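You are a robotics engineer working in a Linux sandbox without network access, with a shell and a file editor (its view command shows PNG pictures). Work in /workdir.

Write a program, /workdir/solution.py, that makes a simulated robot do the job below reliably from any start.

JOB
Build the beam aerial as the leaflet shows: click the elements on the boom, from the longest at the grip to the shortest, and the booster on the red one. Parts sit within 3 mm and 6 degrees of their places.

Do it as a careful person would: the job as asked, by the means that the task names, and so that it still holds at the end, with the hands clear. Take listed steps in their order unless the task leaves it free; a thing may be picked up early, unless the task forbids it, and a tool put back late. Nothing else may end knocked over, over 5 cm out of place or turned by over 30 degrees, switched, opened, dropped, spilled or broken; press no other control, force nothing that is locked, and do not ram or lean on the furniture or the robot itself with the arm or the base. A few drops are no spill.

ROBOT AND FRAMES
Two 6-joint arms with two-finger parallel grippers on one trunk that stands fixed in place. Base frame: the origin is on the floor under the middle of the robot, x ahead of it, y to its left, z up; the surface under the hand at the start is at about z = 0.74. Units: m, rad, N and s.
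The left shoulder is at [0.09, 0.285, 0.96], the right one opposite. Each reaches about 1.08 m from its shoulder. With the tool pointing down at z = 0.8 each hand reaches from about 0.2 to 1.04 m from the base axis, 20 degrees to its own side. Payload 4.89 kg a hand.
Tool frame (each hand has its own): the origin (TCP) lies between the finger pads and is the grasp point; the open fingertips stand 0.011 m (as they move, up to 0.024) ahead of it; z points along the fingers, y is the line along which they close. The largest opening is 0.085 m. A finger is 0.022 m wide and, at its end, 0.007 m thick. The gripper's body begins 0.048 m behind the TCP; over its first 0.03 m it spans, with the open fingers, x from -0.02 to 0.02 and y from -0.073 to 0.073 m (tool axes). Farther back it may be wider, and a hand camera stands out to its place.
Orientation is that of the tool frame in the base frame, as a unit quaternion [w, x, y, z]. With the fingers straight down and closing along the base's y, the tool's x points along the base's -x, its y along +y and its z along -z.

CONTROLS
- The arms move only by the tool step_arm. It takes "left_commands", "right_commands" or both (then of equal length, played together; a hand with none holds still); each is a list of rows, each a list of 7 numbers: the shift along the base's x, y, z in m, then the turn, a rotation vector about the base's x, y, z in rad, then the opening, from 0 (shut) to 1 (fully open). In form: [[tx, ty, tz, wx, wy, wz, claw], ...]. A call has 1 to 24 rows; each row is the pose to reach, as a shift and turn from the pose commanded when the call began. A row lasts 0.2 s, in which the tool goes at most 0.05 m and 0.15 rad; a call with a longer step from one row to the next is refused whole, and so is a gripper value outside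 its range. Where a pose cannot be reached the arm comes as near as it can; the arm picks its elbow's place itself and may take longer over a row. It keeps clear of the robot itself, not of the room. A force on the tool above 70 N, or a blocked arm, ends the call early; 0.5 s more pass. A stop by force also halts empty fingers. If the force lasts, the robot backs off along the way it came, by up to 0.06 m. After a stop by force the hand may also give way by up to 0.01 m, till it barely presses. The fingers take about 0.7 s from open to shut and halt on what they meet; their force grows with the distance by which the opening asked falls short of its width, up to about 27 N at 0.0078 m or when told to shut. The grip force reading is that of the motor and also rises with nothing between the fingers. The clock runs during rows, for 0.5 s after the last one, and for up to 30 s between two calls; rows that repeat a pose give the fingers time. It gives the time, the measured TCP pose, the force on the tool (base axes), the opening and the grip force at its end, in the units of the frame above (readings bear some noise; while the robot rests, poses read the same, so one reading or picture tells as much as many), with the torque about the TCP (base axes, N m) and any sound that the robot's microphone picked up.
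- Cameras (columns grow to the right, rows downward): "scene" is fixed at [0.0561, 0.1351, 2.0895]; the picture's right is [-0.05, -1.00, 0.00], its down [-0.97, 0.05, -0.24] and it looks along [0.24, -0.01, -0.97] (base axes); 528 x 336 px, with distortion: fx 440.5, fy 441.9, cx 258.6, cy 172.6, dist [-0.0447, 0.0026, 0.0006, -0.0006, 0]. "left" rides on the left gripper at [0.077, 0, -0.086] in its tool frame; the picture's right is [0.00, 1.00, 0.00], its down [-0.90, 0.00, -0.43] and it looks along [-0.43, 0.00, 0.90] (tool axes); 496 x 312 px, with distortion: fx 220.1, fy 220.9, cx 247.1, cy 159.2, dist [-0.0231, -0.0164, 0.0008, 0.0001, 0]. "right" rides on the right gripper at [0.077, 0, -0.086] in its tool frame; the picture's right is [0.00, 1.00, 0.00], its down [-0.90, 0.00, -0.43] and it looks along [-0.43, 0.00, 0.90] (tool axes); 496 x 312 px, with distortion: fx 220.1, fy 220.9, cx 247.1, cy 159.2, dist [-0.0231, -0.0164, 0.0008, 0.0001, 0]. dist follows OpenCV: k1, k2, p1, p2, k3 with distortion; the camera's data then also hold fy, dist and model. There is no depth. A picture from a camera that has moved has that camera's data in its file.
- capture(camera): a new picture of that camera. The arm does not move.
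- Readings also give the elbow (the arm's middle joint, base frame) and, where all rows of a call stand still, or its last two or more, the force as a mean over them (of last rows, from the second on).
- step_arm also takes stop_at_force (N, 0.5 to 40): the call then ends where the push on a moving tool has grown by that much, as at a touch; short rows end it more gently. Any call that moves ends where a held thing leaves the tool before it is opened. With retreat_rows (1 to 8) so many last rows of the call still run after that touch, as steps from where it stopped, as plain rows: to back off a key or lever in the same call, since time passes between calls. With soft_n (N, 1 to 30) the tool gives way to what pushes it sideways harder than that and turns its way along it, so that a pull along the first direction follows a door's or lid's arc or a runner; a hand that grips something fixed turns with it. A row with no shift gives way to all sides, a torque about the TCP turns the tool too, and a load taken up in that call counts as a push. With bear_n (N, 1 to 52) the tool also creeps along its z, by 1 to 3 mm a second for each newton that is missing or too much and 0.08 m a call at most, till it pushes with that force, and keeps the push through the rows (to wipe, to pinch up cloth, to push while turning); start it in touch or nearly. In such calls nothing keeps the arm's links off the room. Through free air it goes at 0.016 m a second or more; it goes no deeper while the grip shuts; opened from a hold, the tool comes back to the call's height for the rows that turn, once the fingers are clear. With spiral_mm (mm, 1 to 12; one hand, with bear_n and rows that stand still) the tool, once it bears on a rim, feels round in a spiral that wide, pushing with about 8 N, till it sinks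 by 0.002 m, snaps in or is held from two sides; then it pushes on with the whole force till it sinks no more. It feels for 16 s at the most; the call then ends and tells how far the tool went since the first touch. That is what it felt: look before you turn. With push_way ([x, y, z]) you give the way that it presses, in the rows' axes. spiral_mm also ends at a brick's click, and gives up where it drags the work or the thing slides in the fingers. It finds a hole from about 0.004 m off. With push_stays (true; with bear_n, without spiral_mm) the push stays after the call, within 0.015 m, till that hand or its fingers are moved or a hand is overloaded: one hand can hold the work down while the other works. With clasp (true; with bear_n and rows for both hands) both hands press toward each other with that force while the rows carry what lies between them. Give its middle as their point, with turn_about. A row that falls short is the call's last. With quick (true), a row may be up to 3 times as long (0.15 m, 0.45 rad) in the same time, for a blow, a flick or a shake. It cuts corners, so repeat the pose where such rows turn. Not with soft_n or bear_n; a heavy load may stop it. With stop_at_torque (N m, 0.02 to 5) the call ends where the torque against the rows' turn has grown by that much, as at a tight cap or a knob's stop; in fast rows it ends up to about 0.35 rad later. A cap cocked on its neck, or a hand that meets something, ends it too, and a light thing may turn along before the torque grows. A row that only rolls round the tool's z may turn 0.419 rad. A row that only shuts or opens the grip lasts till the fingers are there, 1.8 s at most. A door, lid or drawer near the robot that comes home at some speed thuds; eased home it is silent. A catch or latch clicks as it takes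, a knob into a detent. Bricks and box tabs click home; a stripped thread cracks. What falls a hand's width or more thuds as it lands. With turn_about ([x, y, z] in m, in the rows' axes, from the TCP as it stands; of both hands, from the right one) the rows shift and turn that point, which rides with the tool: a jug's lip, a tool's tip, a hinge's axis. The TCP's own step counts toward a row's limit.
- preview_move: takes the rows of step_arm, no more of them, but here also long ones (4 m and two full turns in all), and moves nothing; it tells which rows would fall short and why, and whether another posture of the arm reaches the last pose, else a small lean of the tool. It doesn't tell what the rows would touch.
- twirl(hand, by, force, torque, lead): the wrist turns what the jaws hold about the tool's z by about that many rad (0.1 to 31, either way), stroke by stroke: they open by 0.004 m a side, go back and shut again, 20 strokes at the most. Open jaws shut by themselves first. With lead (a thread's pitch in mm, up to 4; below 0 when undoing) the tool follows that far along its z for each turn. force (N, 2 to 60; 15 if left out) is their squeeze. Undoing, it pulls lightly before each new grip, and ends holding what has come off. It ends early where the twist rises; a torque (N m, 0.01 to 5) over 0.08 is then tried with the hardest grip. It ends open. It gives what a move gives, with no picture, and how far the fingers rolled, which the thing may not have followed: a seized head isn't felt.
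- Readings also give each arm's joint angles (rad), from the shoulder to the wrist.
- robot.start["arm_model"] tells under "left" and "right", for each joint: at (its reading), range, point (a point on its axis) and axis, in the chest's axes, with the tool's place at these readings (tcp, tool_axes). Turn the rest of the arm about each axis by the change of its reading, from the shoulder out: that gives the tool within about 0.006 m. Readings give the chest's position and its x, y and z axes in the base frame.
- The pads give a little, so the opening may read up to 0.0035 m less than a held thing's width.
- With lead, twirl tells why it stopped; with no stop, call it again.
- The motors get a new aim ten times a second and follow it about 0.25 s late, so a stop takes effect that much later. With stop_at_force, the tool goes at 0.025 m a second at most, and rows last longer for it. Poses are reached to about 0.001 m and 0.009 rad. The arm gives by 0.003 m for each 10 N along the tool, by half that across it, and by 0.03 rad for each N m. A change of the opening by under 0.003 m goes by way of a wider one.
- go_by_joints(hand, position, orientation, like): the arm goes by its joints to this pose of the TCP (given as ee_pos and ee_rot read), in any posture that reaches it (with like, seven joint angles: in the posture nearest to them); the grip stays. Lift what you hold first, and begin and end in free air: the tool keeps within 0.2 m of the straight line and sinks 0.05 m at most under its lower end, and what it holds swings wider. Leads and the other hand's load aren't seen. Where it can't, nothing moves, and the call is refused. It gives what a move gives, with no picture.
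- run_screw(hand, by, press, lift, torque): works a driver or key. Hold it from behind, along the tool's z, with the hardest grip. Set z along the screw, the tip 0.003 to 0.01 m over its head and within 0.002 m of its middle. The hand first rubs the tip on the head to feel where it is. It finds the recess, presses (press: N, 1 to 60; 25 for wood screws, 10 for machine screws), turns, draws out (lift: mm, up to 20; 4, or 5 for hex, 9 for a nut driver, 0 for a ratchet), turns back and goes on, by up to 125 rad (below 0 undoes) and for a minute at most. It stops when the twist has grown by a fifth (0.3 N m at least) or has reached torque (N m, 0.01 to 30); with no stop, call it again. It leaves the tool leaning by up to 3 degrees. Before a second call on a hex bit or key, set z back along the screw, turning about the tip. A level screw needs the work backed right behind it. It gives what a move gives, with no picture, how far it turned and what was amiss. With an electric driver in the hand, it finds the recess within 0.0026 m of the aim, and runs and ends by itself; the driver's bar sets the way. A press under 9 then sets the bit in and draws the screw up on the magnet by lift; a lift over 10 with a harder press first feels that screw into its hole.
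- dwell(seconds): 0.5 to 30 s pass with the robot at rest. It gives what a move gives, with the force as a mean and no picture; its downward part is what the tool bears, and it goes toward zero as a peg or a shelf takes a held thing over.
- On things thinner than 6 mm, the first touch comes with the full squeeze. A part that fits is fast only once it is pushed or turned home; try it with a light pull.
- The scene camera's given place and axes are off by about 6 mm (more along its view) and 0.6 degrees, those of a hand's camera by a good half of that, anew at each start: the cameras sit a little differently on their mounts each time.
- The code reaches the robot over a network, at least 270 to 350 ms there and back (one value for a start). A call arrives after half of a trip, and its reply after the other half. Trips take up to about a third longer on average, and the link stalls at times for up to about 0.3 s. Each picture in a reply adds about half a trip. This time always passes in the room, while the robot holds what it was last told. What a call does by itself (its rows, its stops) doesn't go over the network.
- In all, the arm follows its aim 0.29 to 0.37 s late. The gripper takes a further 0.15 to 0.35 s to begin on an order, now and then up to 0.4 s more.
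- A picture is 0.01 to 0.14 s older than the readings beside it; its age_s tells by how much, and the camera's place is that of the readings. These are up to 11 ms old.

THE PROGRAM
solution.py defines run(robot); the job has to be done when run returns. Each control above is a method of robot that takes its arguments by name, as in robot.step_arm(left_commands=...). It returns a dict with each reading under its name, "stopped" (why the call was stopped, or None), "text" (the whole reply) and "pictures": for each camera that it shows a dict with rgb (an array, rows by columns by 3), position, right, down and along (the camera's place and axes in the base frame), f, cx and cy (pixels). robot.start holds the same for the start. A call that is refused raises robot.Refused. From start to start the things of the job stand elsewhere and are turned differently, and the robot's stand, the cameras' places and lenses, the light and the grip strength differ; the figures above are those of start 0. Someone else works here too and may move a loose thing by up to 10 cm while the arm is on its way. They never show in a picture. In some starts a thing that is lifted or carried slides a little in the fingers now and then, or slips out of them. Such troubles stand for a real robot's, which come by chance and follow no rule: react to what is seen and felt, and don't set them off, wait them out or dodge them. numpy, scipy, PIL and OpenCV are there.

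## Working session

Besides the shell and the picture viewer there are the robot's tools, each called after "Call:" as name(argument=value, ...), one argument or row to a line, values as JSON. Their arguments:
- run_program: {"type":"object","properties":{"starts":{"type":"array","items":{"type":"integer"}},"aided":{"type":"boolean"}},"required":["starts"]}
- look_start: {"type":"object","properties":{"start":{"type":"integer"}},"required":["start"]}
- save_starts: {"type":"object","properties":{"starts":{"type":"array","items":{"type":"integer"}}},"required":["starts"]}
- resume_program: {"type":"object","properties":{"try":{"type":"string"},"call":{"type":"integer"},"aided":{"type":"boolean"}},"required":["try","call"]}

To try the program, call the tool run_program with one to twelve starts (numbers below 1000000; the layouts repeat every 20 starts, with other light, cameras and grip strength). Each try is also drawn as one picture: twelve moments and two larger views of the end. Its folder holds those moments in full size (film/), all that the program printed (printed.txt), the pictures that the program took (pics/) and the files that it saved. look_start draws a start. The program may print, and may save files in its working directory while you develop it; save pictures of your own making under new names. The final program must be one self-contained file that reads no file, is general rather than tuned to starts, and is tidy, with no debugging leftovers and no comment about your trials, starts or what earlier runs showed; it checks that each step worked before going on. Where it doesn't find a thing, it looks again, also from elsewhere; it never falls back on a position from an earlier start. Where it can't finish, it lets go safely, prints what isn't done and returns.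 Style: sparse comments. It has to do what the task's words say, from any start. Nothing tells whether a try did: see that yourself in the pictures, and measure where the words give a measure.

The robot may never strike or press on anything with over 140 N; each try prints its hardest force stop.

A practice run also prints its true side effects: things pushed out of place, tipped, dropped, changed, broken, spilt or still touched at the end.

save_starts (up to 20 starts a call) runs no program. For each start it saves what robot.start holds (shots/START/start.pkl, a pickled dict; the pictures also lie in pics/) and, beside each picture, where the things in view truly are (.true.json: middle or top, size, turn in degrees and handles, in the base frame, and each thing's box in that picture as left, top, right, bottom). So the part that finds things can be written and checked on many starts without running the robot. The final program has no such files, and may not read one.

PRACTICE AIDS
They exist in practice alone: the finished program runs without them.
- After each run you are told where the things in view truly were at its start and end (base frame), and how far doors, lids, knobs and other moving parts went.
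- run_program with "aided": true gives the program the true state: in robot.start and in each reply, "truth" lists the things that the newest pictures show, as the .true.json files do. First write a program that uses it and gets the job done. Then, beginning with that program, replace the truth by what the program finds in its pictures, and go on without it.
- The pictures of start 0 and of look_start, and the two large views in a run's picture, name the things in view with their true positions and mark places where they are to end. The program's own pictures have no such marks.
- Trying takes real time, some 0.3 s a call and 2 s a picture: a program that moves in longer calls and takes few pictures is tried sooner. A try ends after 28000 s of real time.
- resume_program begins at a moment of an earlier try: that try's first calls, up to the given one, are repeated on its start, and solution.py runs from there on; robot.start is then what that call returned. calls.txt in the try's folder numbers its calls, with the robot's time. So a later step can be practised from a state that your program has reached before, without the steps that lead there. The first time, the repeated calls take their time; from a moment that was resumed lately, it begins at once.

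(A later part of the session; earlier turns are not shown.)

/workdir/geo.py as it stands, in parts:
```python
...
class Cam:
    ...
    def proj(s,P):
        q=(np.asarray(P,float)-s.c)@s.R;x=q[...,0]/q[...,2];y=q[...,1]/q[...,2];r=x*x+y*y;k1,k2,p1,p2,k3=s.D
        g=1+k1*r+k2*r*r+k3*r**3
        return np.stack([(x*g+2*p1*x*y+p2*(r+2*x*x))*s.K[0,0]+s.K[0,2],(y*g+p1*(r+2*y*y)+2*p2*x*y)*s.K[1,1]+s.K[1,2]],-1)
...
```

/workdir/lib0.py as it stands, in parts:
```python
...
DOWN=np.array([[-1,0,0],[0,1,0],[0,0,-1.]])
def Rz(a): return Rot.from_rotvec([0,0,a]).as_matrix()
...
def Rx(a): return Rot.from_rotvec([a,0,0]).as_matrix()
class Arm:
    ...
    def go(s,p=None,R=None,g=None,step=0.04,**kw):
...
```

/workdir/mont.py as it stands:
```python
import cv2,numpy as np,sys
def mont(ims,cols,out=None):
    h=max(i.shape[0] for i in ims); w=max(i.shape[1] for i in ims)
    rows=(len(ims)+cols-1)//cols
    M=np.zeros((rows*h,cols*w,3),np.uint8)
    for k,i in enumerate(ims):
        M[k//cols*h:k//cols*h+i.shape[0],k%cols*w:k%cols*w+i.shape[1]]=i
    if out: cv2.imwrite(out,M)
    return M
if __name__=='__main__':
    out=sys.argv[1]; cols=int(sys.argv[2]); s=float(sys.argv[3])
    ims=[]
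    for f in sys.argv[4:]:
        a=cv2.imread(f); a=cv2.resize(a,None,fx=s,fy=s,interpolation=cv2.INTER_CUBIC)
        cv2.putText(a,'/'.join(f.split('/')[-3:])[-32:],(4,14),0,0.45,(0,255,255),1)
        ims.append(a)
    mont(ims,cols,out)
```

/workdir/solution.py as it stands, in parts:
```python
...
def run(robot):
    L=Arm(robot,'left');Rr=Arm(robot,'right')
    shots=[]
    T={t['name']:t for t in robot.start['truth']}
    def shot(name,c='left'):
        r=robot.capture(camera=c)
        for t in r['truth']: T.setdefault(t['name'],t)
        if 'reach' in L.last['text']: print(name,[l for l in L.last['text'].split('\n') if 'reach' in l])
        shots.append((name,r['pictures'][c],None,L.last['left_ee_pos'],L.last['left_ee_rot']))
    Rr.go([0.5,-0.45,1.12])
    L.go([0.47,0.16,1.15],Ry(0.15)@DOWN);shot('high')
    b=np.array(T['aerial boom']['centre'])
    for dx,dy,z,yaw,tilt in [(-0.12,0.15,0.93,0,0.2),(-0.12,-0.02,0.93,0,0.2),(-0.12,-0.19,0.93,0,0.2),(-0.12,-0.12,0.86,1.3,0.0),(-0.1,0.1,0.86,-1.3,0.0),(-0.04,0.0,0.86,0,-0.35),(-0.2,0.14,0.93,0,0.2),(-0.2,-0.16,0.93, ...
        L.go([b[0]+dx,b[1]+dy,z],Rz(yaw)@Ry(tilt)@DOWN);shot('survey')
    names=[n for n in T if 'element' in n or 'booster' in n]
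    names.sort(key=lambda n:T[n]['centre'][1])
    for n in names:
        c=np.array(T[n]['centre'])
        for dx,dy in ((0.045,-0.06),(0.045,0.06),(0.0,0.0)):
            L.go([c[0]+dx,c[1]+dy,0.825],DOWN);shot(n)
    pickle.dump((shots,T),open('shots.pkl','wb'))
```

View /workdir/v/a.png

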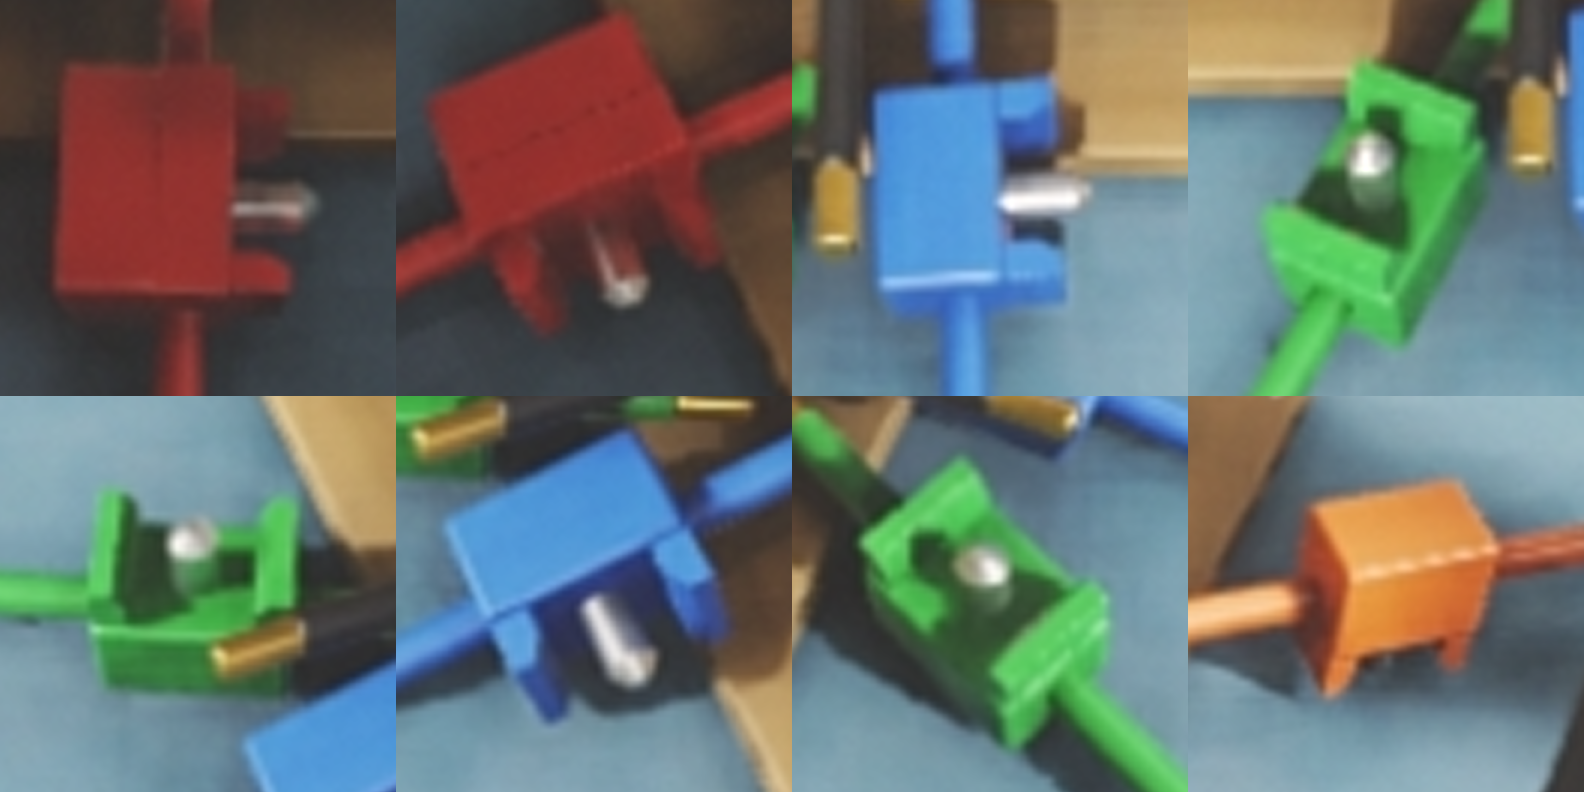

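```bash
cd /workdir; cat > fit0.py <<'E'
from geo import *
import itertools
from mont import mont
MM=1e-3
def unit(v): return v/np.linalg.norm(v,axis=-1,keepdims=True)
def element(L,hx=9,hy=12,hz=15,cz=8,cy=8.5,cx=9,pz=11.3,pr=2.5,rz=7.5,rr=3.2,tr=2.6,tl=10,cyo=None):
    cyo=hy if cyo is None else cyo
    h=L/2
    return [('b',(-hx,-hy,0),(hx,hy,hz)),('b',(-cx,cy,-cz),(cx,cyo,0)),('b',(-cx,-cyo,-cz),(cx,-cy,0)),
      (2,(-pr,-pr,-pz),(pr,pr,0)),(1,(-rr,hy,rz-rr),(rr,h-tl,rz+rr)),(1,(-rr,tl-h,rz-rr),(rr,-hy,rz+rr)),
      (1,(-tr,h-tl,rz-tr),(tr,h,rz+tr)),(1,(-tr,-h,rz-tr),(tr,tl-h,rz+tr))]
def booster(hx=14,hy=19,hz=22,fx=12,fy=17,fz=24,pr=2,pz=9):
    return [('b',(-hx,-hy,0),(hx,hy,hz)),('b',(-fx,-fy,hz),(fx,fy,fz)),(2,(7-pr,-pr,-pz),(7+pr,pr,0)),(2,(-7-pr,-pr,-pz),(-7+pr,pr,0))]
def outline(shape,eye,n=6):
    P=[];T=[];O=[]
    I=np.eye(3);u=(np.arange(n)+.5)/n
    for kind,lo,hi in shape:
        lo=np.array(lo)*MM;hi=np.array(hi)*MM;c=(lo+hi)/2;h=(hi-lo)/2
        if kind=='b':
            for a in range(3):
                b,d=(a+1)%3,(a+2)%3
                m=n if h[a]>0.005 else 2
                for sb,sd in itertools.product((-1,1),(-1,1)):
                    for t in (np.arange(m)+.5)/m:
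                        P.append(c+I[a]*h[a]*(2*t-1)+sb*h[b]*I[b]+sd*h[d]*I[d]);T.append(I[a]);O.append((sb*I[b]+sd*I[d])*.707)
        else:
            ax=I[kind];r=h[(kind+1)%3];s=unit(np.cross(ax,eye-c));w=np.cross(s,ax)
            m=n if h[kind]>0.007 else 3
            for sg in (-1,1):
                for t in (np.arange(m)+.5)/m:
                    P.append(c+ax*h[kind]*(2*t-1)+sg*r*s);T.append(ax);O.append(sg*s)
                for a in (-.5,0,.5,np.pi-.5,np.pi,np.pi+.5):
                    e=np.cos(a)*w+np.sin(a)*s
                    P.append(c+sg*ax*h[kind]+r*e);T.append(np.cross(ax,e));O.append((e+sg*ax)*.707)
    return np.array(P),np.array(T),np.array(O)
def visible(shape,eye,P,O):
    Q=P+O*0.0005;d=eye-Q;ok=np.ones(len(P),bool)
    for kind,lo,hi in shape:
        lo=np.array(lo)*MM;hi=np.array(hi)*MM
        if kind=='b':
            t=np.stack([(lo-4e-4*0-Q)/d,(hi-Q)/d]);ok&=~((t.min(0).max(1)<t.max(0).min(1))&(t.max(0).min(1)>0))
            ok&=~(np.all((Q>lo-3.6e-4)&(Q<hi+3.6e-4),1)&~np.all((P>=lo-1e-6)&(P<=hi+1e-6),1)|(np.sum((Q>lo)&(Q<hi),1)==2)&np.all((P>=lo-1e-6)&(P<=hi+1e-6),1))
        else:
            c=(lo+hi)/2;r=(hi-lo)[(kind+1)%3]/2;m=np.arange(3)!=kind
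            q=(Q-c)[:,m];e=d[:,m];A=(e*e).sum(1);B=(q*e).sum(1);D=B*B-A*((q*q).sum(1)-r*r);s=np.sqrt(np.maximum(D,0))
            t=np.stack([(lo[kind]-Q[:,kind])/d[:,kind],(hi[kind]-Q[:,kind])/d[:,kind]])
            t0=np.maximum((-B-s)/A,t.min(0));t1=np.minimum((-B+s)/A,t.max(0));ok&=~((D>0)&(t0<t1)&(t1>0))
    return ok
def measure(cam,shape,R,p,W):
    eye=R.T@(cam.c-p);P,T,O=outline(shape,eye);idx=np.nonzero(visible(shape,eye,P,O))[0]
    X=P[idx]@R.T+p;uv=cam.proj(X);t=cam.proj(X+T[idx]@R.T*1e-4)-uv;ln=np.linalg.norm(t,axis=1);n=np.c_[t[:,1],-t[:,0]]/ln[:,None]
    ds=np.arange(-W,W+.01,.25)
    g=(uv[:,None]+n[:,None]*ds[None,:,None]).astype(np.float32)
    if not hasattr(cam,'gx'):
        im=np.log(cam.rgb.astype(np.float32)+10);cam.gx=cv2.Scharr(im,-1,1,0)/32;cam.gy=cv2.Scharr(im,-1,0,1)/32
    G=cv2.remap(cam.gx,g[...,0],g[...,1],cv2.INTER_CUBIC)*n[:,None,0:1]+cv2.remap(cam.gy,g[...,0],g[...,1],cv2.INTER_CUBIC)*n[:,None,1:2]
    G=np.linalg.norm(G,axis=2);k=(G*np.exp(-ds**2/(2*(W*.7)**2))).argmax(1)
    for _ in range(4):
        k=np.clip(k,1,len(ds)-2);i=np.arange(len(k));k=k+np.stack([G[i,k-1],G[i,k],G[i,k+1]]).argmax(0)-1
    w=np.minimum(G[i,k]/0.12,1)*((k>0)&(k<len(ds)-1))*(ln>0.03)
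    return idx,uv+n*ds[k][:,None],n,w,np.minimum(G[:,len(ds)//2],0.2).mean()
def resid(cam,shape,R,p,m):
    idx,tg,n,w,_=m;P=outline(shape,R.T@(cam.c-p))[0][idx]
    return ((cam.proj(P@R.T+p)-tg)*n).sum(1)*w
def fit(cams,shape,R,p,Ws=(5,4,3,2,2,1.5)):
    for W in Ws:
        M=[measure(c,shape,R,p,W) for c in cams];Ps=[outline(shape,R.T@(c.c-p))[0][m[0]] for c,m in zip(cams,M)]
        f=lambda x:np.concatenate([((c.proj(P@(Rot.from_rotvec(x[3:]).as_matrix()@R).T+p+x[:3])-m[1])*m[2]).sum(1)*m[3] for c,m,P in zip(cams,M,Ps)]+[x*[300,300,300,5,5,5]])
        x=least_squares(f,np.zeros(6),loss='cauchy',f_scale=W/4,x_scale=[1e-3]*3+[3e-2]*3,max_nfev=8).x
        R=Rot.from_rotvec(x[3:]).as_matrix()@R;p=p+x[:3]
    return R,p,np.mean([m[4] for m in M])
def draw(cam,shape,R,p,half=45,s=4):
    c=p+R[:,2]*0.005;uv=cam.proj(c);M=np.array([[-s,0,s*half+s*uv[0]],[0,-s,s*half+s*uv[1]]])
    im=cv2.warpAffine(np.ascontiguousarray(cam.rgb[:,:,::-1]),M,(2*half*s,2*half*s),flags=cv2.INTER_CUBIC)
    eye=R.T@(cam.c-p);P,T,O=outline(shape,eye,10);v=visible(shape,eye,P,O)
    for q in cam.proj(P[v]@R.T+p)@M[:,:2].T+M[:,2]: cv2.circle(im,tuple((q*16).astype(int)),16,(255,255,0),-1,cv2.LINE_AA,4)
    return im
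def E(z,y=0,x=0): return Rot.from_euler('ZXY',[z,x,y],degrees=True).as_matrix()
E
cat > dims.py <<'E'
from fit0 import *
data={st:(pickle.load(open(f'runs/006_start{st}/shots.pkl','rb')),np.load(f'd{st}.npy')) for st in (20,25,26,31)}
def cams(st,nm): 
    (S,T),d=data[st];return [Cam(s[1],d) for s in S if s[0].startswith(nm)],T[[k for k in T if k.startswith(nm) and ('elem' in k or 'boos' in k)][0]]
items=[]
for st,nm,rolls in [(25,'blue',(90,-90)),(26,'yellow',(90,-90)),(20,'green',(180,)),(20,'white',(0,)),(26,'blue',(0,)),(25,'green',(0,)),(31,'orange',(0,)),(31,'white',(0,))]:
    C,t=cams(st,nm);L=t['size'][1]*1000;best=None
    for r in rolls:
        for yw in ((t['yaw'],) if r in(0,180) else (t['yaw'],t['yaw']+90)):
            R=E(yw,r);f=fit(C,element(L),R,np.array(t['centre'])-R[:,2]*0.0015)
            if best is None or f[2]>best[2]: best=f
    items.append([C,L,best[0],best[1]]);print(st,nm,t['centre'],np.round(best[1]+best[0][:,2]*0.0015,4),np.round(Rot.from_matrix(best[0]).as_euler('ZXY',degrees=True),1),best[2])
names=dict(hx=9,hy=12,hz=15,cz=8,cy=8.5,cx=9,pz=11.3,pr=2.5,rz=7.5,rr=3.2,tr=2.6,tl=10,dl=0)
def mk(L,v):
    k=dict(zip(names,v));dl=k.pop('dl');return element(L+dl,**k)
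v=np.array(list(names.values()),float)
for it in range(3):
    Ms=[[measure(c,mk(L,v),R,p,1.75) for c in C] for C,L,R,p in items]
    f=lambda w:np.concatenate([resid(c,mk(L,w),R,p,m) for (C,L,R,p),M in zip(items,Ms) for c,m in zip(C,M)])
    v=least_squares(f,v,loss='cauchy',f_scale=0.4,max_nfev=3,diff_step=None).x
    print(dict(zip(names,np.round(v,2).tolist())))
    for i in items: i[2],i[3],_=fit(i[0],mk(i[1],v),i[2],i[3],(2,1.5))
for i in items: print(np.round(i[3]*1000,1))
mont([draw(i[0][k],mk(i[1],v),i[2],i[3],38,5) for i in items[:6] for k in (0,1)],4,'v/a.png')
E
time python3 dims.py
```

```text
25 blue [0.54, 0.039, 0.749] [0.5387 0.0401 0.7475] [113.9   1.6 -89.4] 0.13360390530961436
26 yellow [0.287, 0.34, 0.749] [0.2875 0.338  0.7496] [115.3  -0.2 104.6] 0.15515903361009922
20 green [0.321, 0.077, 0.753] [0.3209 0.0767 0.7534] [-115.5    1.6 -175.6] 0.15932654565889
20 white [0.471, 0.194, 0.753] [0.4713 0.1934 0.7496] [162.1  -0.4  -0.6] 0.16541120270542592
26 blue [0.283, 0.038, 0.753] [0.2833 0.0388 0.7507] [ 6.4  1.1 -1.3] 0.1468149383027687
25 green [0.48, 0.16, 0.764] [0.4786 0.16   0.762 ] [-90.   -0.7  -2.2] 0.1476553772134871
31 orange [0.43, -0.046, 0.764] [ 0.43   -0.0458  0.7613] [-90.1  -0.1  -1.5] 0.14614356691891828
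31 white [0.364, 0.175, 0.753] [0.364  0.1751 0.7506] [90.3  0.1  2.2] 0.1572695895912295
{'hx': 9.09, 'hy': 12.15, 'hz': 15.34, 'cz': 7.27, 'cy': 8.57, 'cx': 8.78, 'pz': 11.34, 'pr': 2.34, 'rz': 7.37, 'rr': 3.01, 'tr': 2.45, 'tl': 9.85, 'dl': -0.45}
{'hx': 9.04, 'hy': 12.35, 'hz': 15.79, 'cz': 6.95, 'cy': 8.57, 'cx': 8.62, 'pz': 11.08, 'pr': 2.3, 'rz': 7.21, 'rr': 2.95, 'tr': 2.35, 'tl': 9.81, 'dl': -0.72}
{'hx': 8.94, 'hy': 12.55, 'hz': 16.09, 'cz': 6.47, 'cy': 8.54, 'cx': 8.48, 'pz': 10.88, 'pr': 2.14, 'rz': 7.05, 'rr': 2.91, 'tr': 2.26, 'tl': 9.78, 'dl': -0.81}
[537.4  42.5 748. ]
[288.  337.1 749.4]
[321.1  76.5 755.8]
[471.3 193.4 749.4]
[282.9  38.7 749.6]
[479.2 160.2 760.3]
[430.3 -45.6 760.3]
[364.1 175.3 749.8]
real	1m14.848s
user	1m13.158s
sys	0m0.669s
```

View /workdir/v/a.png

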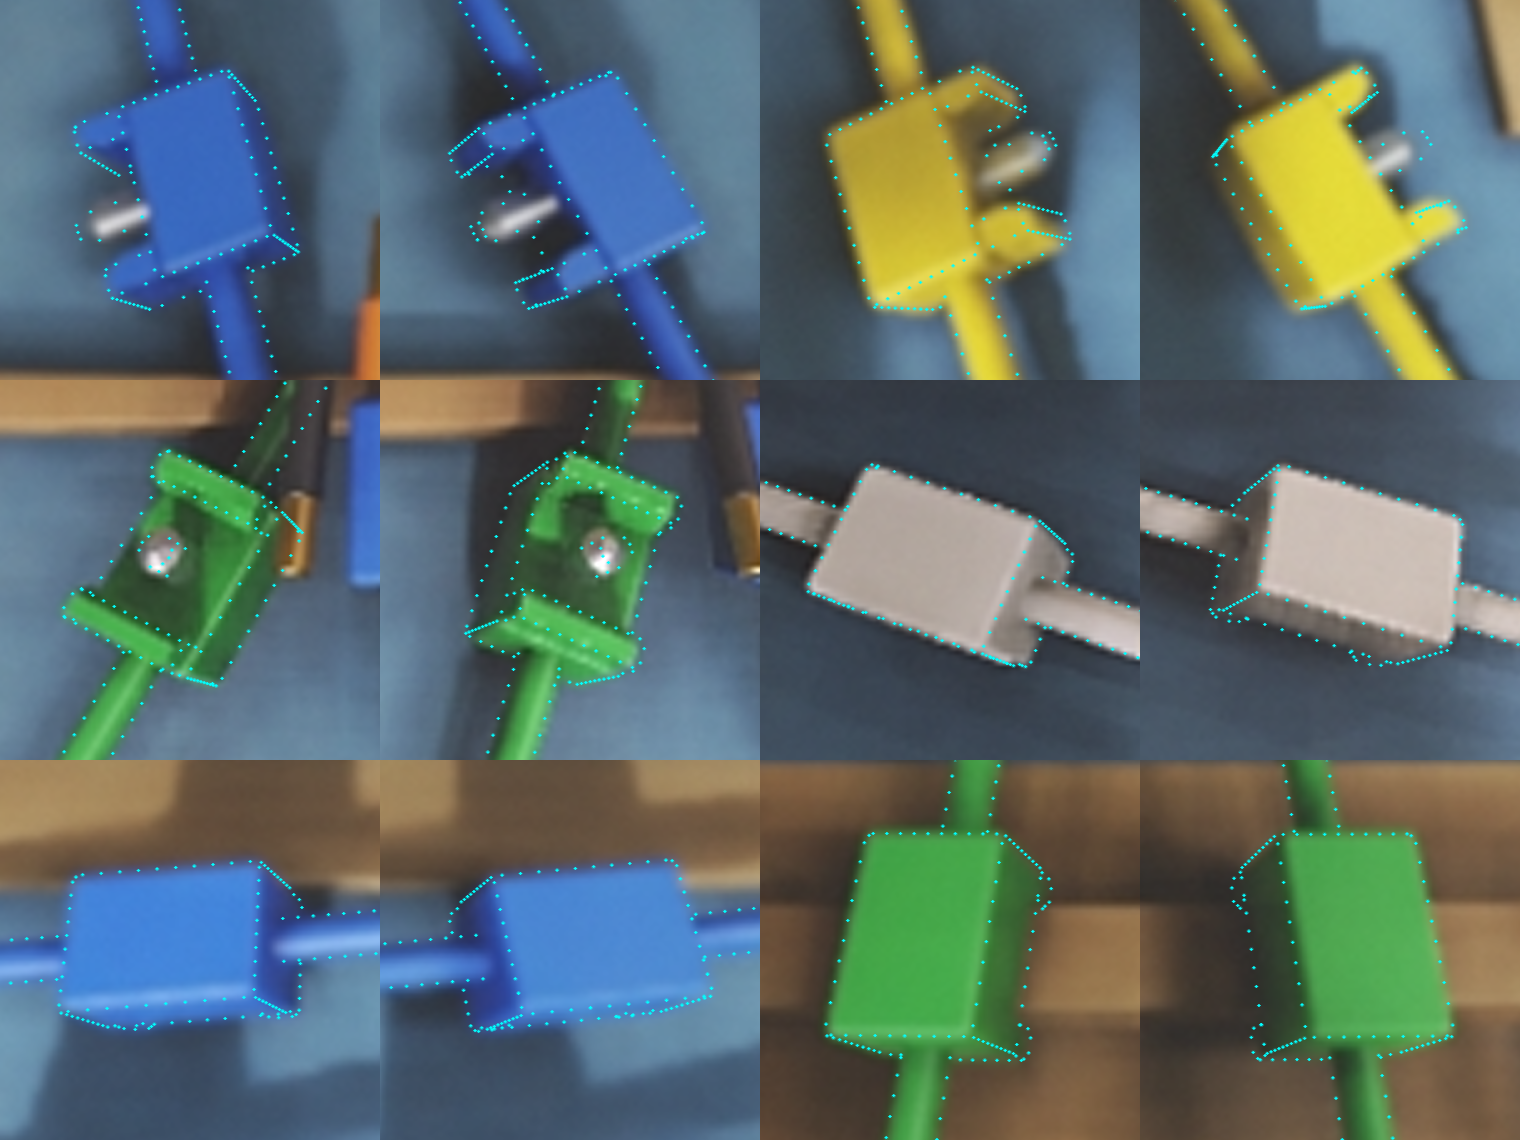

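```bash
cd /workdir; cat > dims2.py <<'E'
from fit0 import *
import sys
data={st:(pickle.load(open(f'runs/006_start{st}/shots.pkl','rb')),np.load(f'd{st}.npy')) for st in (20,25,26,31)}
def cams(st,nm): 
    (S,T),d=data[st];return [Cam(s[1],d) for s in S if s[0].startswith(nm)],T[[k for k in T if k.startswith(nm) and ('elem' in k or 'boos' in k)][0]]
mode=sys.argv[1]
if mode=='e':
    names=dict(hx=9,hy=13,hz=17,cz=6.5,cy=8.5,cx=8.5,pz=9.6,pr=2.3,rz=8,rr=3,tr=2.4,tl=10,dl=0)
    lst=[(25,'blue',(-90,)),(26,'yellow',(90,)),(20,'green',(180,)),(20,'white',(0,)),(26,'blue',(0,)),(25,'green',(0,)),(31,'orange',(0,)),(31,'white',(0,))];off=0.0035
elif mode=='r':
    names=dict(hx=12,hy=15,hz=21,cz=6.5,cy=8.5,cx=8.5,pz=9.6,pr=2.3,rz=8,rr=3,tr=2.4,tl=10,dl=0,cyo=13)
    lst=[(20,'red',(90,-90)),(25,'red',(0,)),(26,'red',(0,)),(31,'red',(0,))];off=0.0055
else:
    names=dict(hx=14,hy=19,hz=22,fx=12,fy=17,fz=24,pr=2,pz=9)
    lst=[(20,'signal',(0,)),(26,'signal',(0,)),(31,'signal',(0,)),(25,'signal',(90,-90))];off=0.0075
def mk(L,v):
    k=dict(zip(names,v))
    if mode=='b': return booster(**k)
    dl=k.pop('dl');return element(L+dl,**k)
v=np.array(list(names.values()),float);items=[]
for st,nm,rolls in lst:
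    C,t=cams(st,nm);L=t['size'][1]*1000;best=None
    if st==25 and mode=='b': C=[Cam(data[25][0][0][k][1],data[25][1]) for k in (2,3,8,9)]
    for r in rolls:
        for yw,pt in ([(t['yaw'],0)] if not(st==20 and mode=='r') else [(90,12),(90,-12)]):
            R=E(yw,r,pt);f=fit(C,mk(L,v),R,np.array(t['centre'])-R[:,2]*off)
            if best is None or f[2]>best[2]: best=f
    items.append([C,L,best[0],best[1]]);print(st,nm,t['centre'],np.round(best[1]+best[0][:,2]*off,4),np.round(Rot.from_matrix(best[0]).as_euler('ZXY',degrees=True),1),best[2])
for it in range(3):
    Ms=[[measure(c,mk(L,v),R,p,1.5) for c in C] for C,L,R,p in items]
    f=lambda w:np.concatenate([resid(c,mk(L,w),R,p,m) for (C,L,R,p),M in zip(items,Ms) for c,m in zip(C,M)]+[(w-v)*0.5])
    v=least_squares(f,v,loss='cauchy',f_scale=0.4,max_nfev=3).x
    print(dict(zip(names,np.round(v,2).tolist())))
    for i in items: i[2],i[3],_=fit(i[0],mk(i[1],v),i[2],i[3],(1.5,))
for i in items: print(np.round(i[3]*1000,1))
mont([draw(i[0][k],mk(i[1],v),i[2],i[3],38,5) for i in items[:4] for k in (1,-1)],4,f'v/{mode}.png')
E
export OMP_NUM_THREADS=1; (python3 dims2.py e > e.txt &) ; python3 dims2.py r; python3 dims2.py b; cat e.txt; python3 mont.py v/a.png 1 1 v/r.png v/b.png
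```

```text
20 red [0.33, 0.249, 0.755] [0.3304 0.2475 0.7536] [ 88.8 -11.9  97.5] 0.14217993356642286
25 red [0.48, 0.264, 0.766] [0.4802 0.2641 0.7649] [-90.    0.1  -0.5] 0.14430778468596256
26 red [0.422, 0.217, 0.755] [0.4218 0.2175 0.7537] [15.5  0.1  0.3] 0.1639001102024238
31 red [0.43, 0.214, 0.766] [0.4312 0.2145 0.7656] [-90.1   0.2  -0.2] 0.13881237721726578
{'hx': 12.07, 'hy': 14.78, 'hz': 21.37, 'cz': 6.08, 'cy': 9.29, 'cx': 7.18, 'pz': 6.65, 'pr': 2.17, 'rz': 7.85, 'rr': 2.92, 'tr': 2.39, 'tl': 9.97, 'dl': 0.03, 'cyo': 12.85}
{'hx': 12.07, 'hy': 14.61, 'hz': 21.5, 'cz': 6.02, 'cy': 9.06, 'cx': 6.84, 'pz': 8.82, 'pr': 2.18, 'rz': 7.76, 'rr': 2.91, 'tr': 2.38, 'tl': 9.89, 'dl': -0.08, 'cyo': 12.88}
{'hx': 12.06, 'hy': 14.41, 'hz': 21.53, 'cz': 5.97, 'cy': 9.01, 'cx': 6.8, 'pz': 8.99, 'pr': 2.16, 'rz': 7.71, 'rr': 2.91, 'tr': 2.38, 'tl': 9.94, 'dl': -0.13, 'cyo': 12.83}
[329.9 242.3 754.4]
[479.6 264.  759.5]
[421.7 217.8 749. ]
[430.6 214.4 760.2]
20 signal [0.443, -0.138, 0.757] [ 0.4431 -0.1385  0.757 ] [58.3  0.2 -1.6] 0.11252855146026232
26 signal [0.264, -0.077, 0.757] [ 0.2643 -0.076   0.7574] [18.8  1.4 -2.2] 0.11104938102562005
31 signal [0.496, -0.109, 0.757] [ 0.497  -0.1083  0.7562] [170.1  -5.1   3.4] 0.11503820987092779
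25 signal [0.457, -0.111, 0.754] [ 0.457  -0.112   0.7528] [102.5  -0.5 -89.8] 0.146693763650529
{'hx': 13.74, 'hy': 18.78, 'hz': 22.07, 'fx': 12.14, 'fy': 17.14, 'fz': 24.04, 'pr': 1.58, 'pz': 8.92}
{'hx': 13.61, 'hy': 18.68, 'hz': 22.15, 'fx': 12.31, 'fy': 17.21, 'fz': 24.13, 'pr': 1.38, 'pz': 8.86}
{'hx': 13.56, 'hy': 18.65, 'hz': 22.16, 'fx': 12.44, 'fy': 17.26, 'fz': 24.19, 'pr': 1.08, 'pz': 9.0}
[ 443.4 -138.3  749.1]
[264.5 -76.  749.1]
[ 496.8 -107.7  748.5]
[ 455.1 -104.4  753. ]
```

View /workdir/v/a.png

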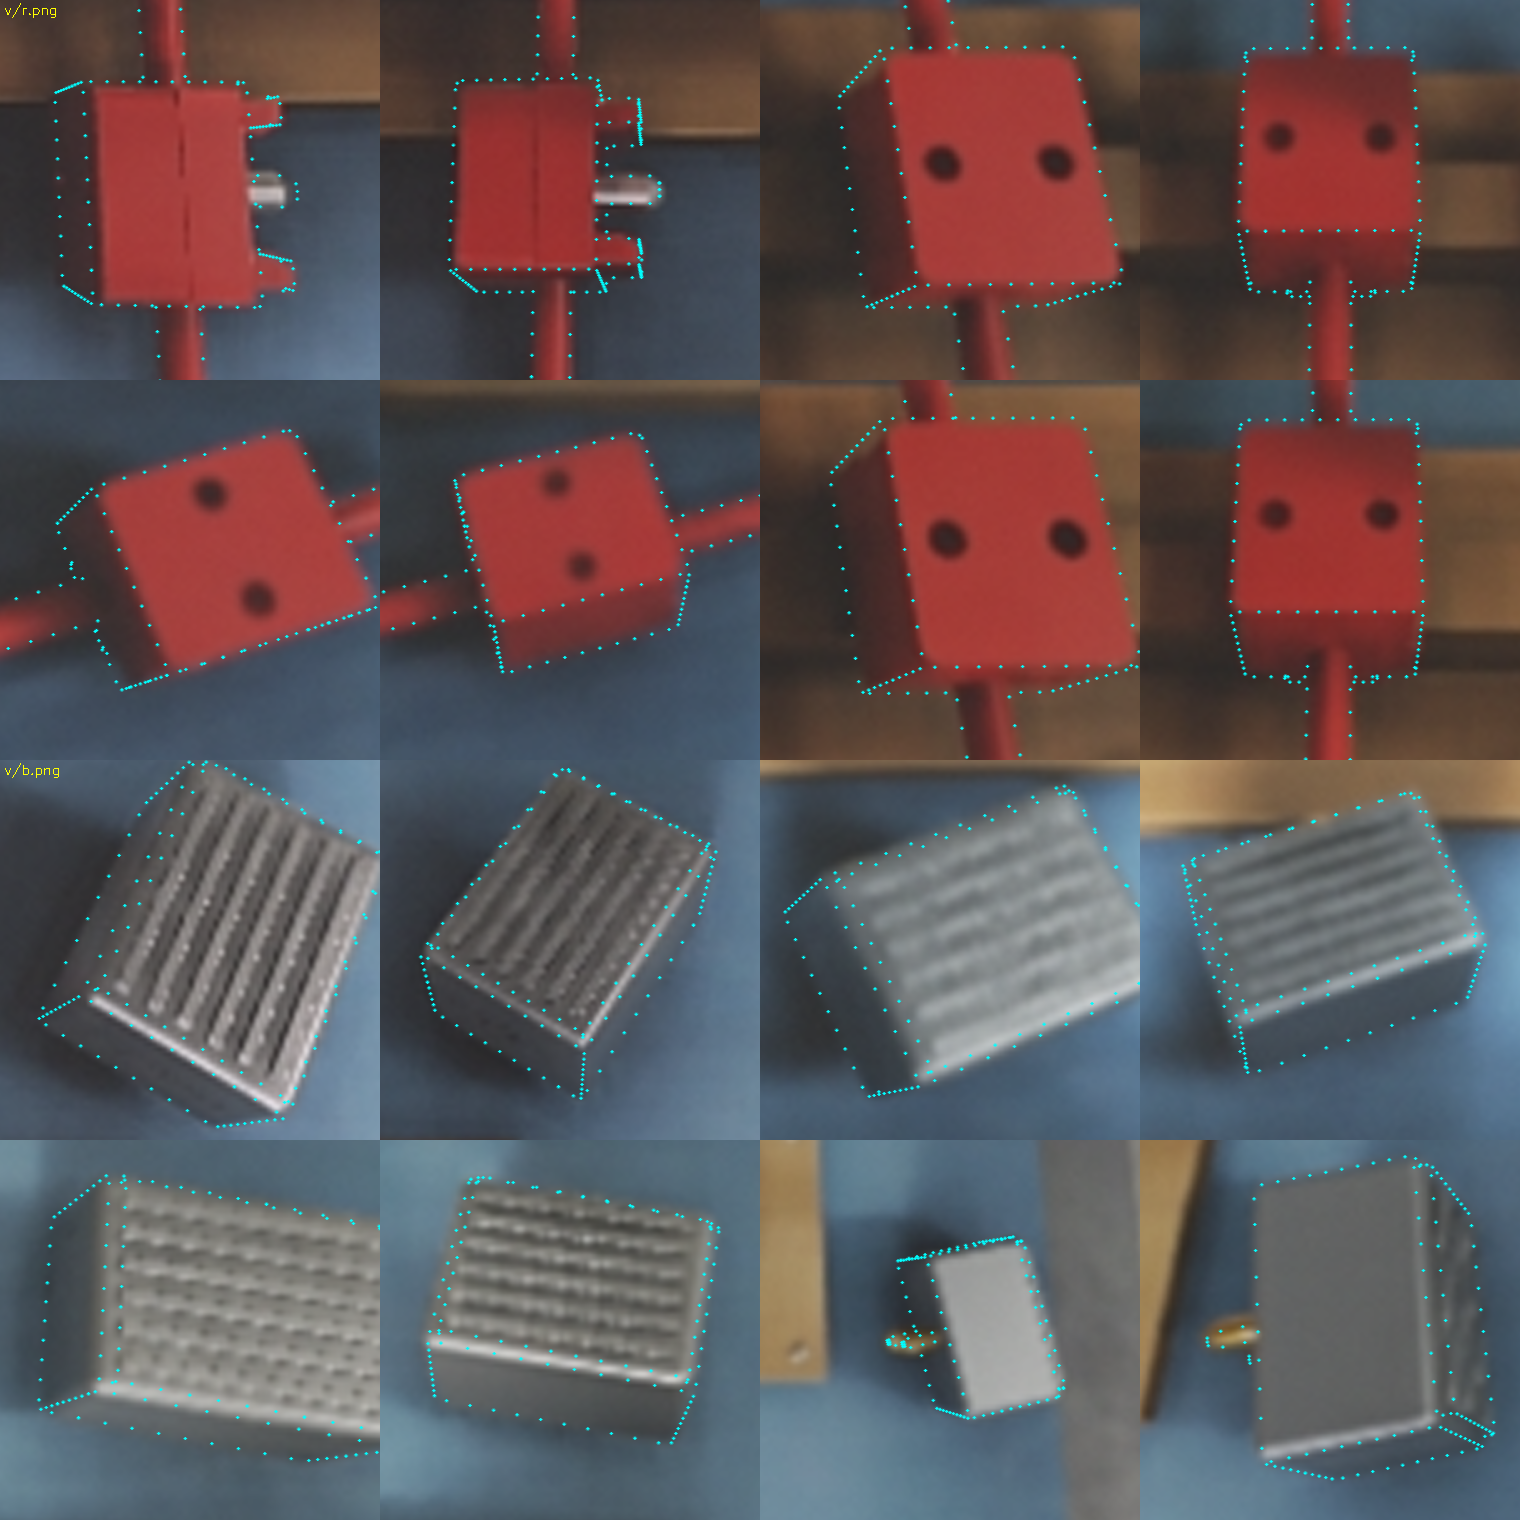

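```bash
cd /workdir; cat e.txt | tail -12; python3 -c "import matplotlib" 
```

```text
31 white [0.364, 0.175, 0.753] [0.3643 0.1754 0.7521] [90.3 -0.5 -0.1] 0.17605758313670158
{'hx': 8.92, 'hy': 12.76, 'hz': 17.16, 'cz': 5.85, 'cy': 8.45, 'cx': 8.34, 'pz': 9.31, 'pr': 2.39, 'rz': 7.92, 'rr': 2.94, 'tr': 2.29, 'tl': 9.81, 'dl': -0.62}
{'hx': 8.86, 'hy': 12.69, 'hz': 17.21, 'cz': 5.35, 'cy': 8.33, 'cx': 8.22, 'pz': 9.05, 'pr': 2.48, 'rz': 7.84, 'rr': 2.94, 'tr': 2.27, 'tl': 9.75, 'dl': -0.79}
{'hx': 8.83, 'hy': 12.68, 'hz': 17.24, 'cz': 5.13, 'cy': 8.2, 'cx': 8.05, 'pz': 8.98, 'pr': 2.57, 'rz': 7.78, 'rr': 2.94, 'tr': 2.25, 'tl': 9.73, 'dl': -0.86}
[537.   43.5 748.2]
[288.4 336.3 749.4]
[321.4  76.8 755.2]
[471.3 193.4 748.5]
[282.9  38.8 748.6]
[479.2 160.3 759.5]
[430.3 -45.5 759.5]
[364.2 175.3 748.8]Traceback (most recent call last):
  File "<string>", line 1, in <module>
    import matplotlib
ModuleNotFoundError: No module named 'matplotlib'
```

```bash
cd /workdir; cat > ortho.py <<'E'
from geo import *
from mont import mont
def ortho(cam,z,x0,x1,y0,y1,res=0.0005):
    X,Y=np.meshgrid(np.arange(x1,x0,-res),np.arange(y1,y0,-res),indexing='ij')
    uv=cam.proj(np.stack([X,Y,np.full_like(X,z)],-1)).astype(np.float32)
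    return cv2.remap(np.ascontiguousarray(cam.rgb[:,:,::-1]),uv[...,0],uv[...,1],cv2.INTER_CUBIC)
if __name__=='__main__':
    S,T=pickle.load(open('runs/006_start31/shots.pkl','rb'));d=np.load('d31.npy');b=T['aerial boom']['centre']
    ims=[]
    for k,z,xa,xb in [(2,0.746,-0.21,-0.11),(2,0.761,-0.18,-0.14),(2,0.746,-0.05,0.05),(6,0.746,-0.05,0.05),(6,0.778,-0.03,0.03)]:
        im=ortho(Cam(S[k][1],d),z,b[0]+xa,b[0]+xb,b[1]-0.26,b[1]+0.25,1/3000)
        for y in range(-250,251,50):
            u=int((250-y)*3);cv2.line(im,(u,0),(u,10),(0,255,255));cv2.putText(im,str(y),(u+2,20),0,0.4,(0,255,255))
        for x in range(int(round(xa*1000)),int(round(xb*1000))+1,10):
            v=int((xb*1000-x)*3);cv2.line(im,(0,v),(60,v),(0,255,255));cv2.putText(im,str(x),(2,v-2),0,0.4,(0,255,255))
        ims.append(im)
    w=min(i.shape[1] for i in ims);cv2.imwrite('v/a.png',np.vstack([i[:,:w] for i in ims]))
E
python3 ortho.py
```

```text
(no output)
```

View /workdir/v/a.png

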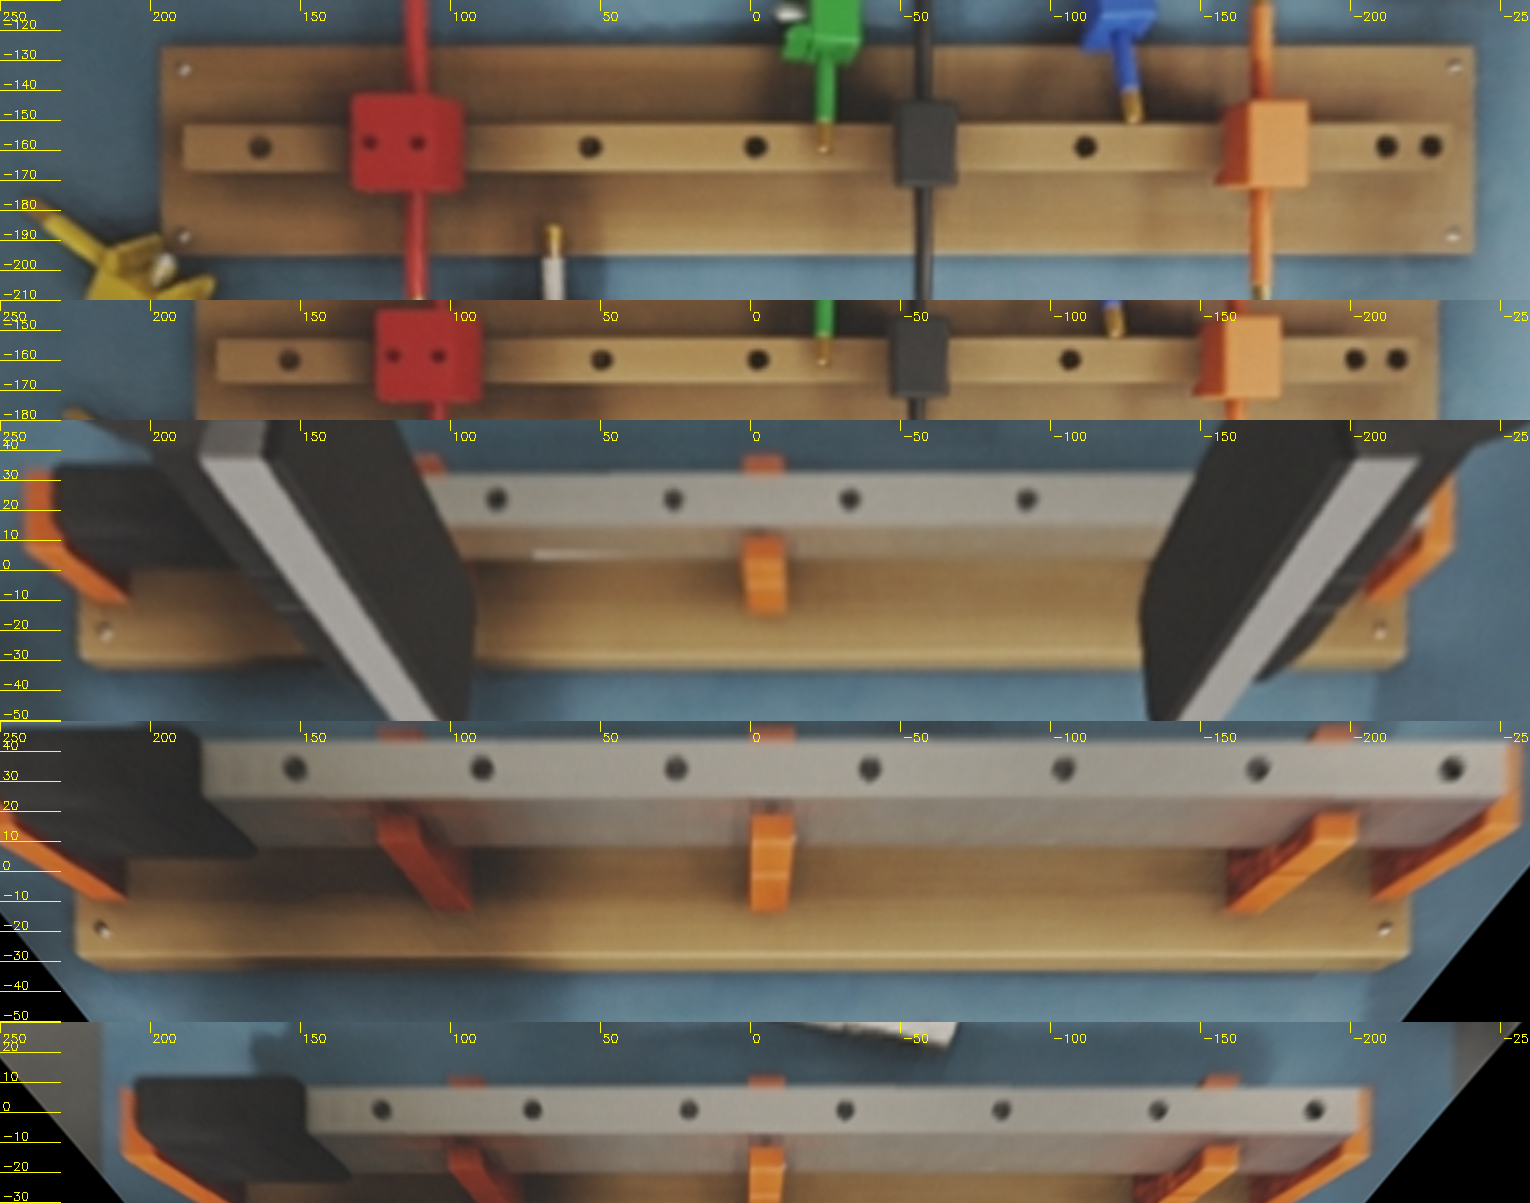

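```bash
cd /workdir; cat lib0.py > solution.py; cat >> solution.py <<'E'
def run(robot):
    L=Arm(robot,'left');Rr=Arm(robot,'right')
    shots=[]
    def shot(name,c='left'):
        r=robot.capture(camera=c)
        shots.append((name,r['pictures'][c],r.get('truth'),L.last['left_ee_pos'],L.last['left_ee_rot'],L.last['left_finger_gap']))
        if c=='left': print(name,[(t['centre'],t['foot_top_z'],t['tilt'],t['yaw']) for t in r['truth'] if t['name'] in('yellow element',)])
    def show(t,r): print(t,r['left_ee_pos'],r['left_ft_force'],r['left_finger_gap'],r['stopped'],[l for l in r['text'].split('\n') if not l.startswith(('left_','right','chest','clock','left joints'))])
    Rr.go([0.52,-0.2,0.96],Rx(np.radians(45))@Rz(np.pi/2)@DOWN)
    L.go([0.5,0.08,1.0]);L.go([0.5,0.06,0.85],g=0.3);L.go();shot('g','right')
    L.go(R=Rz(-np.pi/2+0.25)@DOWN);shot('g','right');L.go(g=0.6);L.go();shot('g','right');L.go(R=Rz(0.8)@DOWN);shot('g','right')
    Rr.go([0.5,-0.45,1.12],DOWN)
    L.go([0.55,0.5,0.9],DOWN)
    for g in (0,0.21,0.31,0.45,0.6,1):
        L.go([0.55,0.5,0.775],g=g);L.go()
        r=robot.step_arm(left_commands=[[0,0,-0.004*(i+1),0,0,0,g] for i in range(8)],stop_at_force=4);show('touch',r)
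        r2=robot.step_arm(left_commands=[[0,0,0,0,0,0,g]]*2);show('  then',r2)
        r2=robot.step_arm(left_commands=[[0,0,0.01,0,0,0,g]]*3);show('  up10',r2);L.p=np.array(r2['left_ee_pos'])
    L.go([0.45,0.42,0.85],g=1);shot('y')
    pickle.dump(shots,open('shots.pkl','wb'))
E
```

```text
(no output)
```

Call:
run_program(
  starts=[2],
  aided=true,
)

```text
start 2: the program ran to its end; ended at 80 s after 46 calls; force stops 0; side effects: none; picture: runs/007_start2/film.png
truly, at the start (base frame, m): black element middle [0.43, 0.108, 0.764], turned -90.0 degrees; red element middle [0.43, 0.264, 0.766], turned -90.0 degrees; orange element middle [0.43, 0.004, 0.764], turned -90.0 degrees; yellow element middle [0.435, 0.385, 0.749], turned 67.0 degrees; green element middle [0.43, 0.16, 0.764], turned -90.0 degrees; blue element middle [0.523, 0.021, 0.753], turned -14.0 degrees; white element middle [0.516, 0.22, 0.753], turned 4.0 degrees; signal booster middle [0.339, -0.069, 0.757], turned -146.0 degrees; aerial boom middle [0.59, 0.163, 0.771], turned -90.0 degrees; green plug middle [0.554, -0.25, 0.746], turned -90.0 degrees; green plug middle [0.554, -0.302, 0.746], turned -90.0 degrees; green lead middle [0.43, -0.276, 0.743]; leaflet middle [0.844, 0.222, 0.873], turned -88.0 degrees; black plug middle [0.552, -0.362, 0.746], turned -90.0 degrees
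truly, at the end (base frame, m): black element middle [0.43, 0.108, 0.764], turned -90.0 degrees; red element middle [0.43, 0.264, 0.766], turned -90.0 degrees; orange element middle [0.43, 0.004, 0.764], turned -90.0 degrees; yellow element middle [0.435, 0.385, 0.749], turned 67.0 degrees; green element middle [0.43, 0.16, 0.764], turned -90.0 degrees; blue element middle [0.523, 0.021, 0.753], turned -14.0 degrees; white element middle [0.516, 0.22, 0.753], turned 4.0 degrees; signal booster middle [0.339, -0.069, 0.757], turned -146.0 degrees; aerial boom middle [0.59, 0.163, 0.771], turned -90.0 degrees; black plug middle [0.552, -0.414, 0.746], turned -90.0 degrees; black plug middle [0.552, -0.362, 0.746], turned -90.0 degrees; black lead middle [0.43, -0.388, 0.743]; green plug middle [0.554, -0.302, 0.746], turned -90.0 degrees; green lead middle [0.43, -0.276, 0.743]; green plug middle [0.554, -0.25, 0.746], turned -90.0 degrees; leaflet middle [0.844, 0.222, 0.873], turned -88.0 degrees
 on the tool changed by as much as was asked; the commanded pose now lies on the row's line, as far along as the tool got ["stopped in row 5 (left hand): the force on the tool changed by as much as was asked; the commanded pose now lies on the row's line, as far along as the tool got"]
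  then [0.5494, 0.5006, 0.7642] [-0.6, 0.7, 0.6] 0.0179 None []
  up10 [0.5495, 0.5005, 0.7742] [-0.1, -0.2, -0.8] 0.0179 None []
touch [0.5505, 0.5005, 0.7636] [0.9, -0.8, 2.0] 0.026 stopped in row 5 (left hand): the force on the tool changed by as much as was asked; the commanded pose now lies on the row's line, as far along as the tool got ["stopped in row 5 (left hand): the force on the tool changed by as much as was asked; the commanded pose now lies on the row's line, as far along as the tool got"]
  then [0.5505, 0.5005, 0.7636] [0.2, -0.7, 0.4] 0.026 None []
  up10 [0.5506, 0.5005, 0.7741] [0.4, 0.2, 0.0] 0.026 None []
touch [0.5498, 0.4998, 0.7625] [0.1, -0.8, 0.3] 0.038 stopped in row 5 (left hand): the force on the tool changed by as much as was asked; the commanded pose now lies on the row's line, as far along as the tool got ["stopped in row 5 (left hand): the force on the tool changed by as much as was asked; the commanded pose now lies on the row's line, as far along as the tool got"]
  then [0.5498, 0.4998, 0.7625] [0.5, 0.3, 0.3] 0.038 None []
  up10 [0.5493, 0.4999, 0.7728] [0.7, -0.4, -0.8] 0.038 None []
touch [0.5507, 0.5001, 0.7608] [-0.7, 0.7, 1.2] 0.0509 stopped in row 6 (left hand): the force on the tool changed by as much as was asked; the commanded pose now lies on the row's line, as far along as the tool got ["stopped in row 6 (left hand): the force on the tool changed by as much as was asked; the commanded pose now lies on the row's line, as far along as the tool got"]
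  then [0.5506, 0.5001, 0.7608] [0.1, -0.2, 0.6] 0.0509 None []
  up10 [0.5505, 0.4995, 0.7705] [-0.1, 0.0, 0.2] 0.0509 None []
touch [0.5498, 0.5004, 0.7509] [0.0, -0.4, 2.5] 0.0853 stopped in row 8 (left hand): the force on the tool changed by as much as was asked; the commanded pose now lies on the row's line, as far along as the tool got ["stopped in row 8 (left hand): the force on the tool changed by as much as was asked; the commanded pose now lies on the row's line, as far along as the tool got"]
  then [0.5498, 0.5005, 0.751] [0.1, -0.3, 1.4] 0.0848 None []
  up10 [0.5495, 0.5004, 0.7606] [-0.4, -0.4, -0.5] 0.0848 None []
y [([0.435, 0.385, 0.749], [0.74, 0.758], 90, 67.0)]
```

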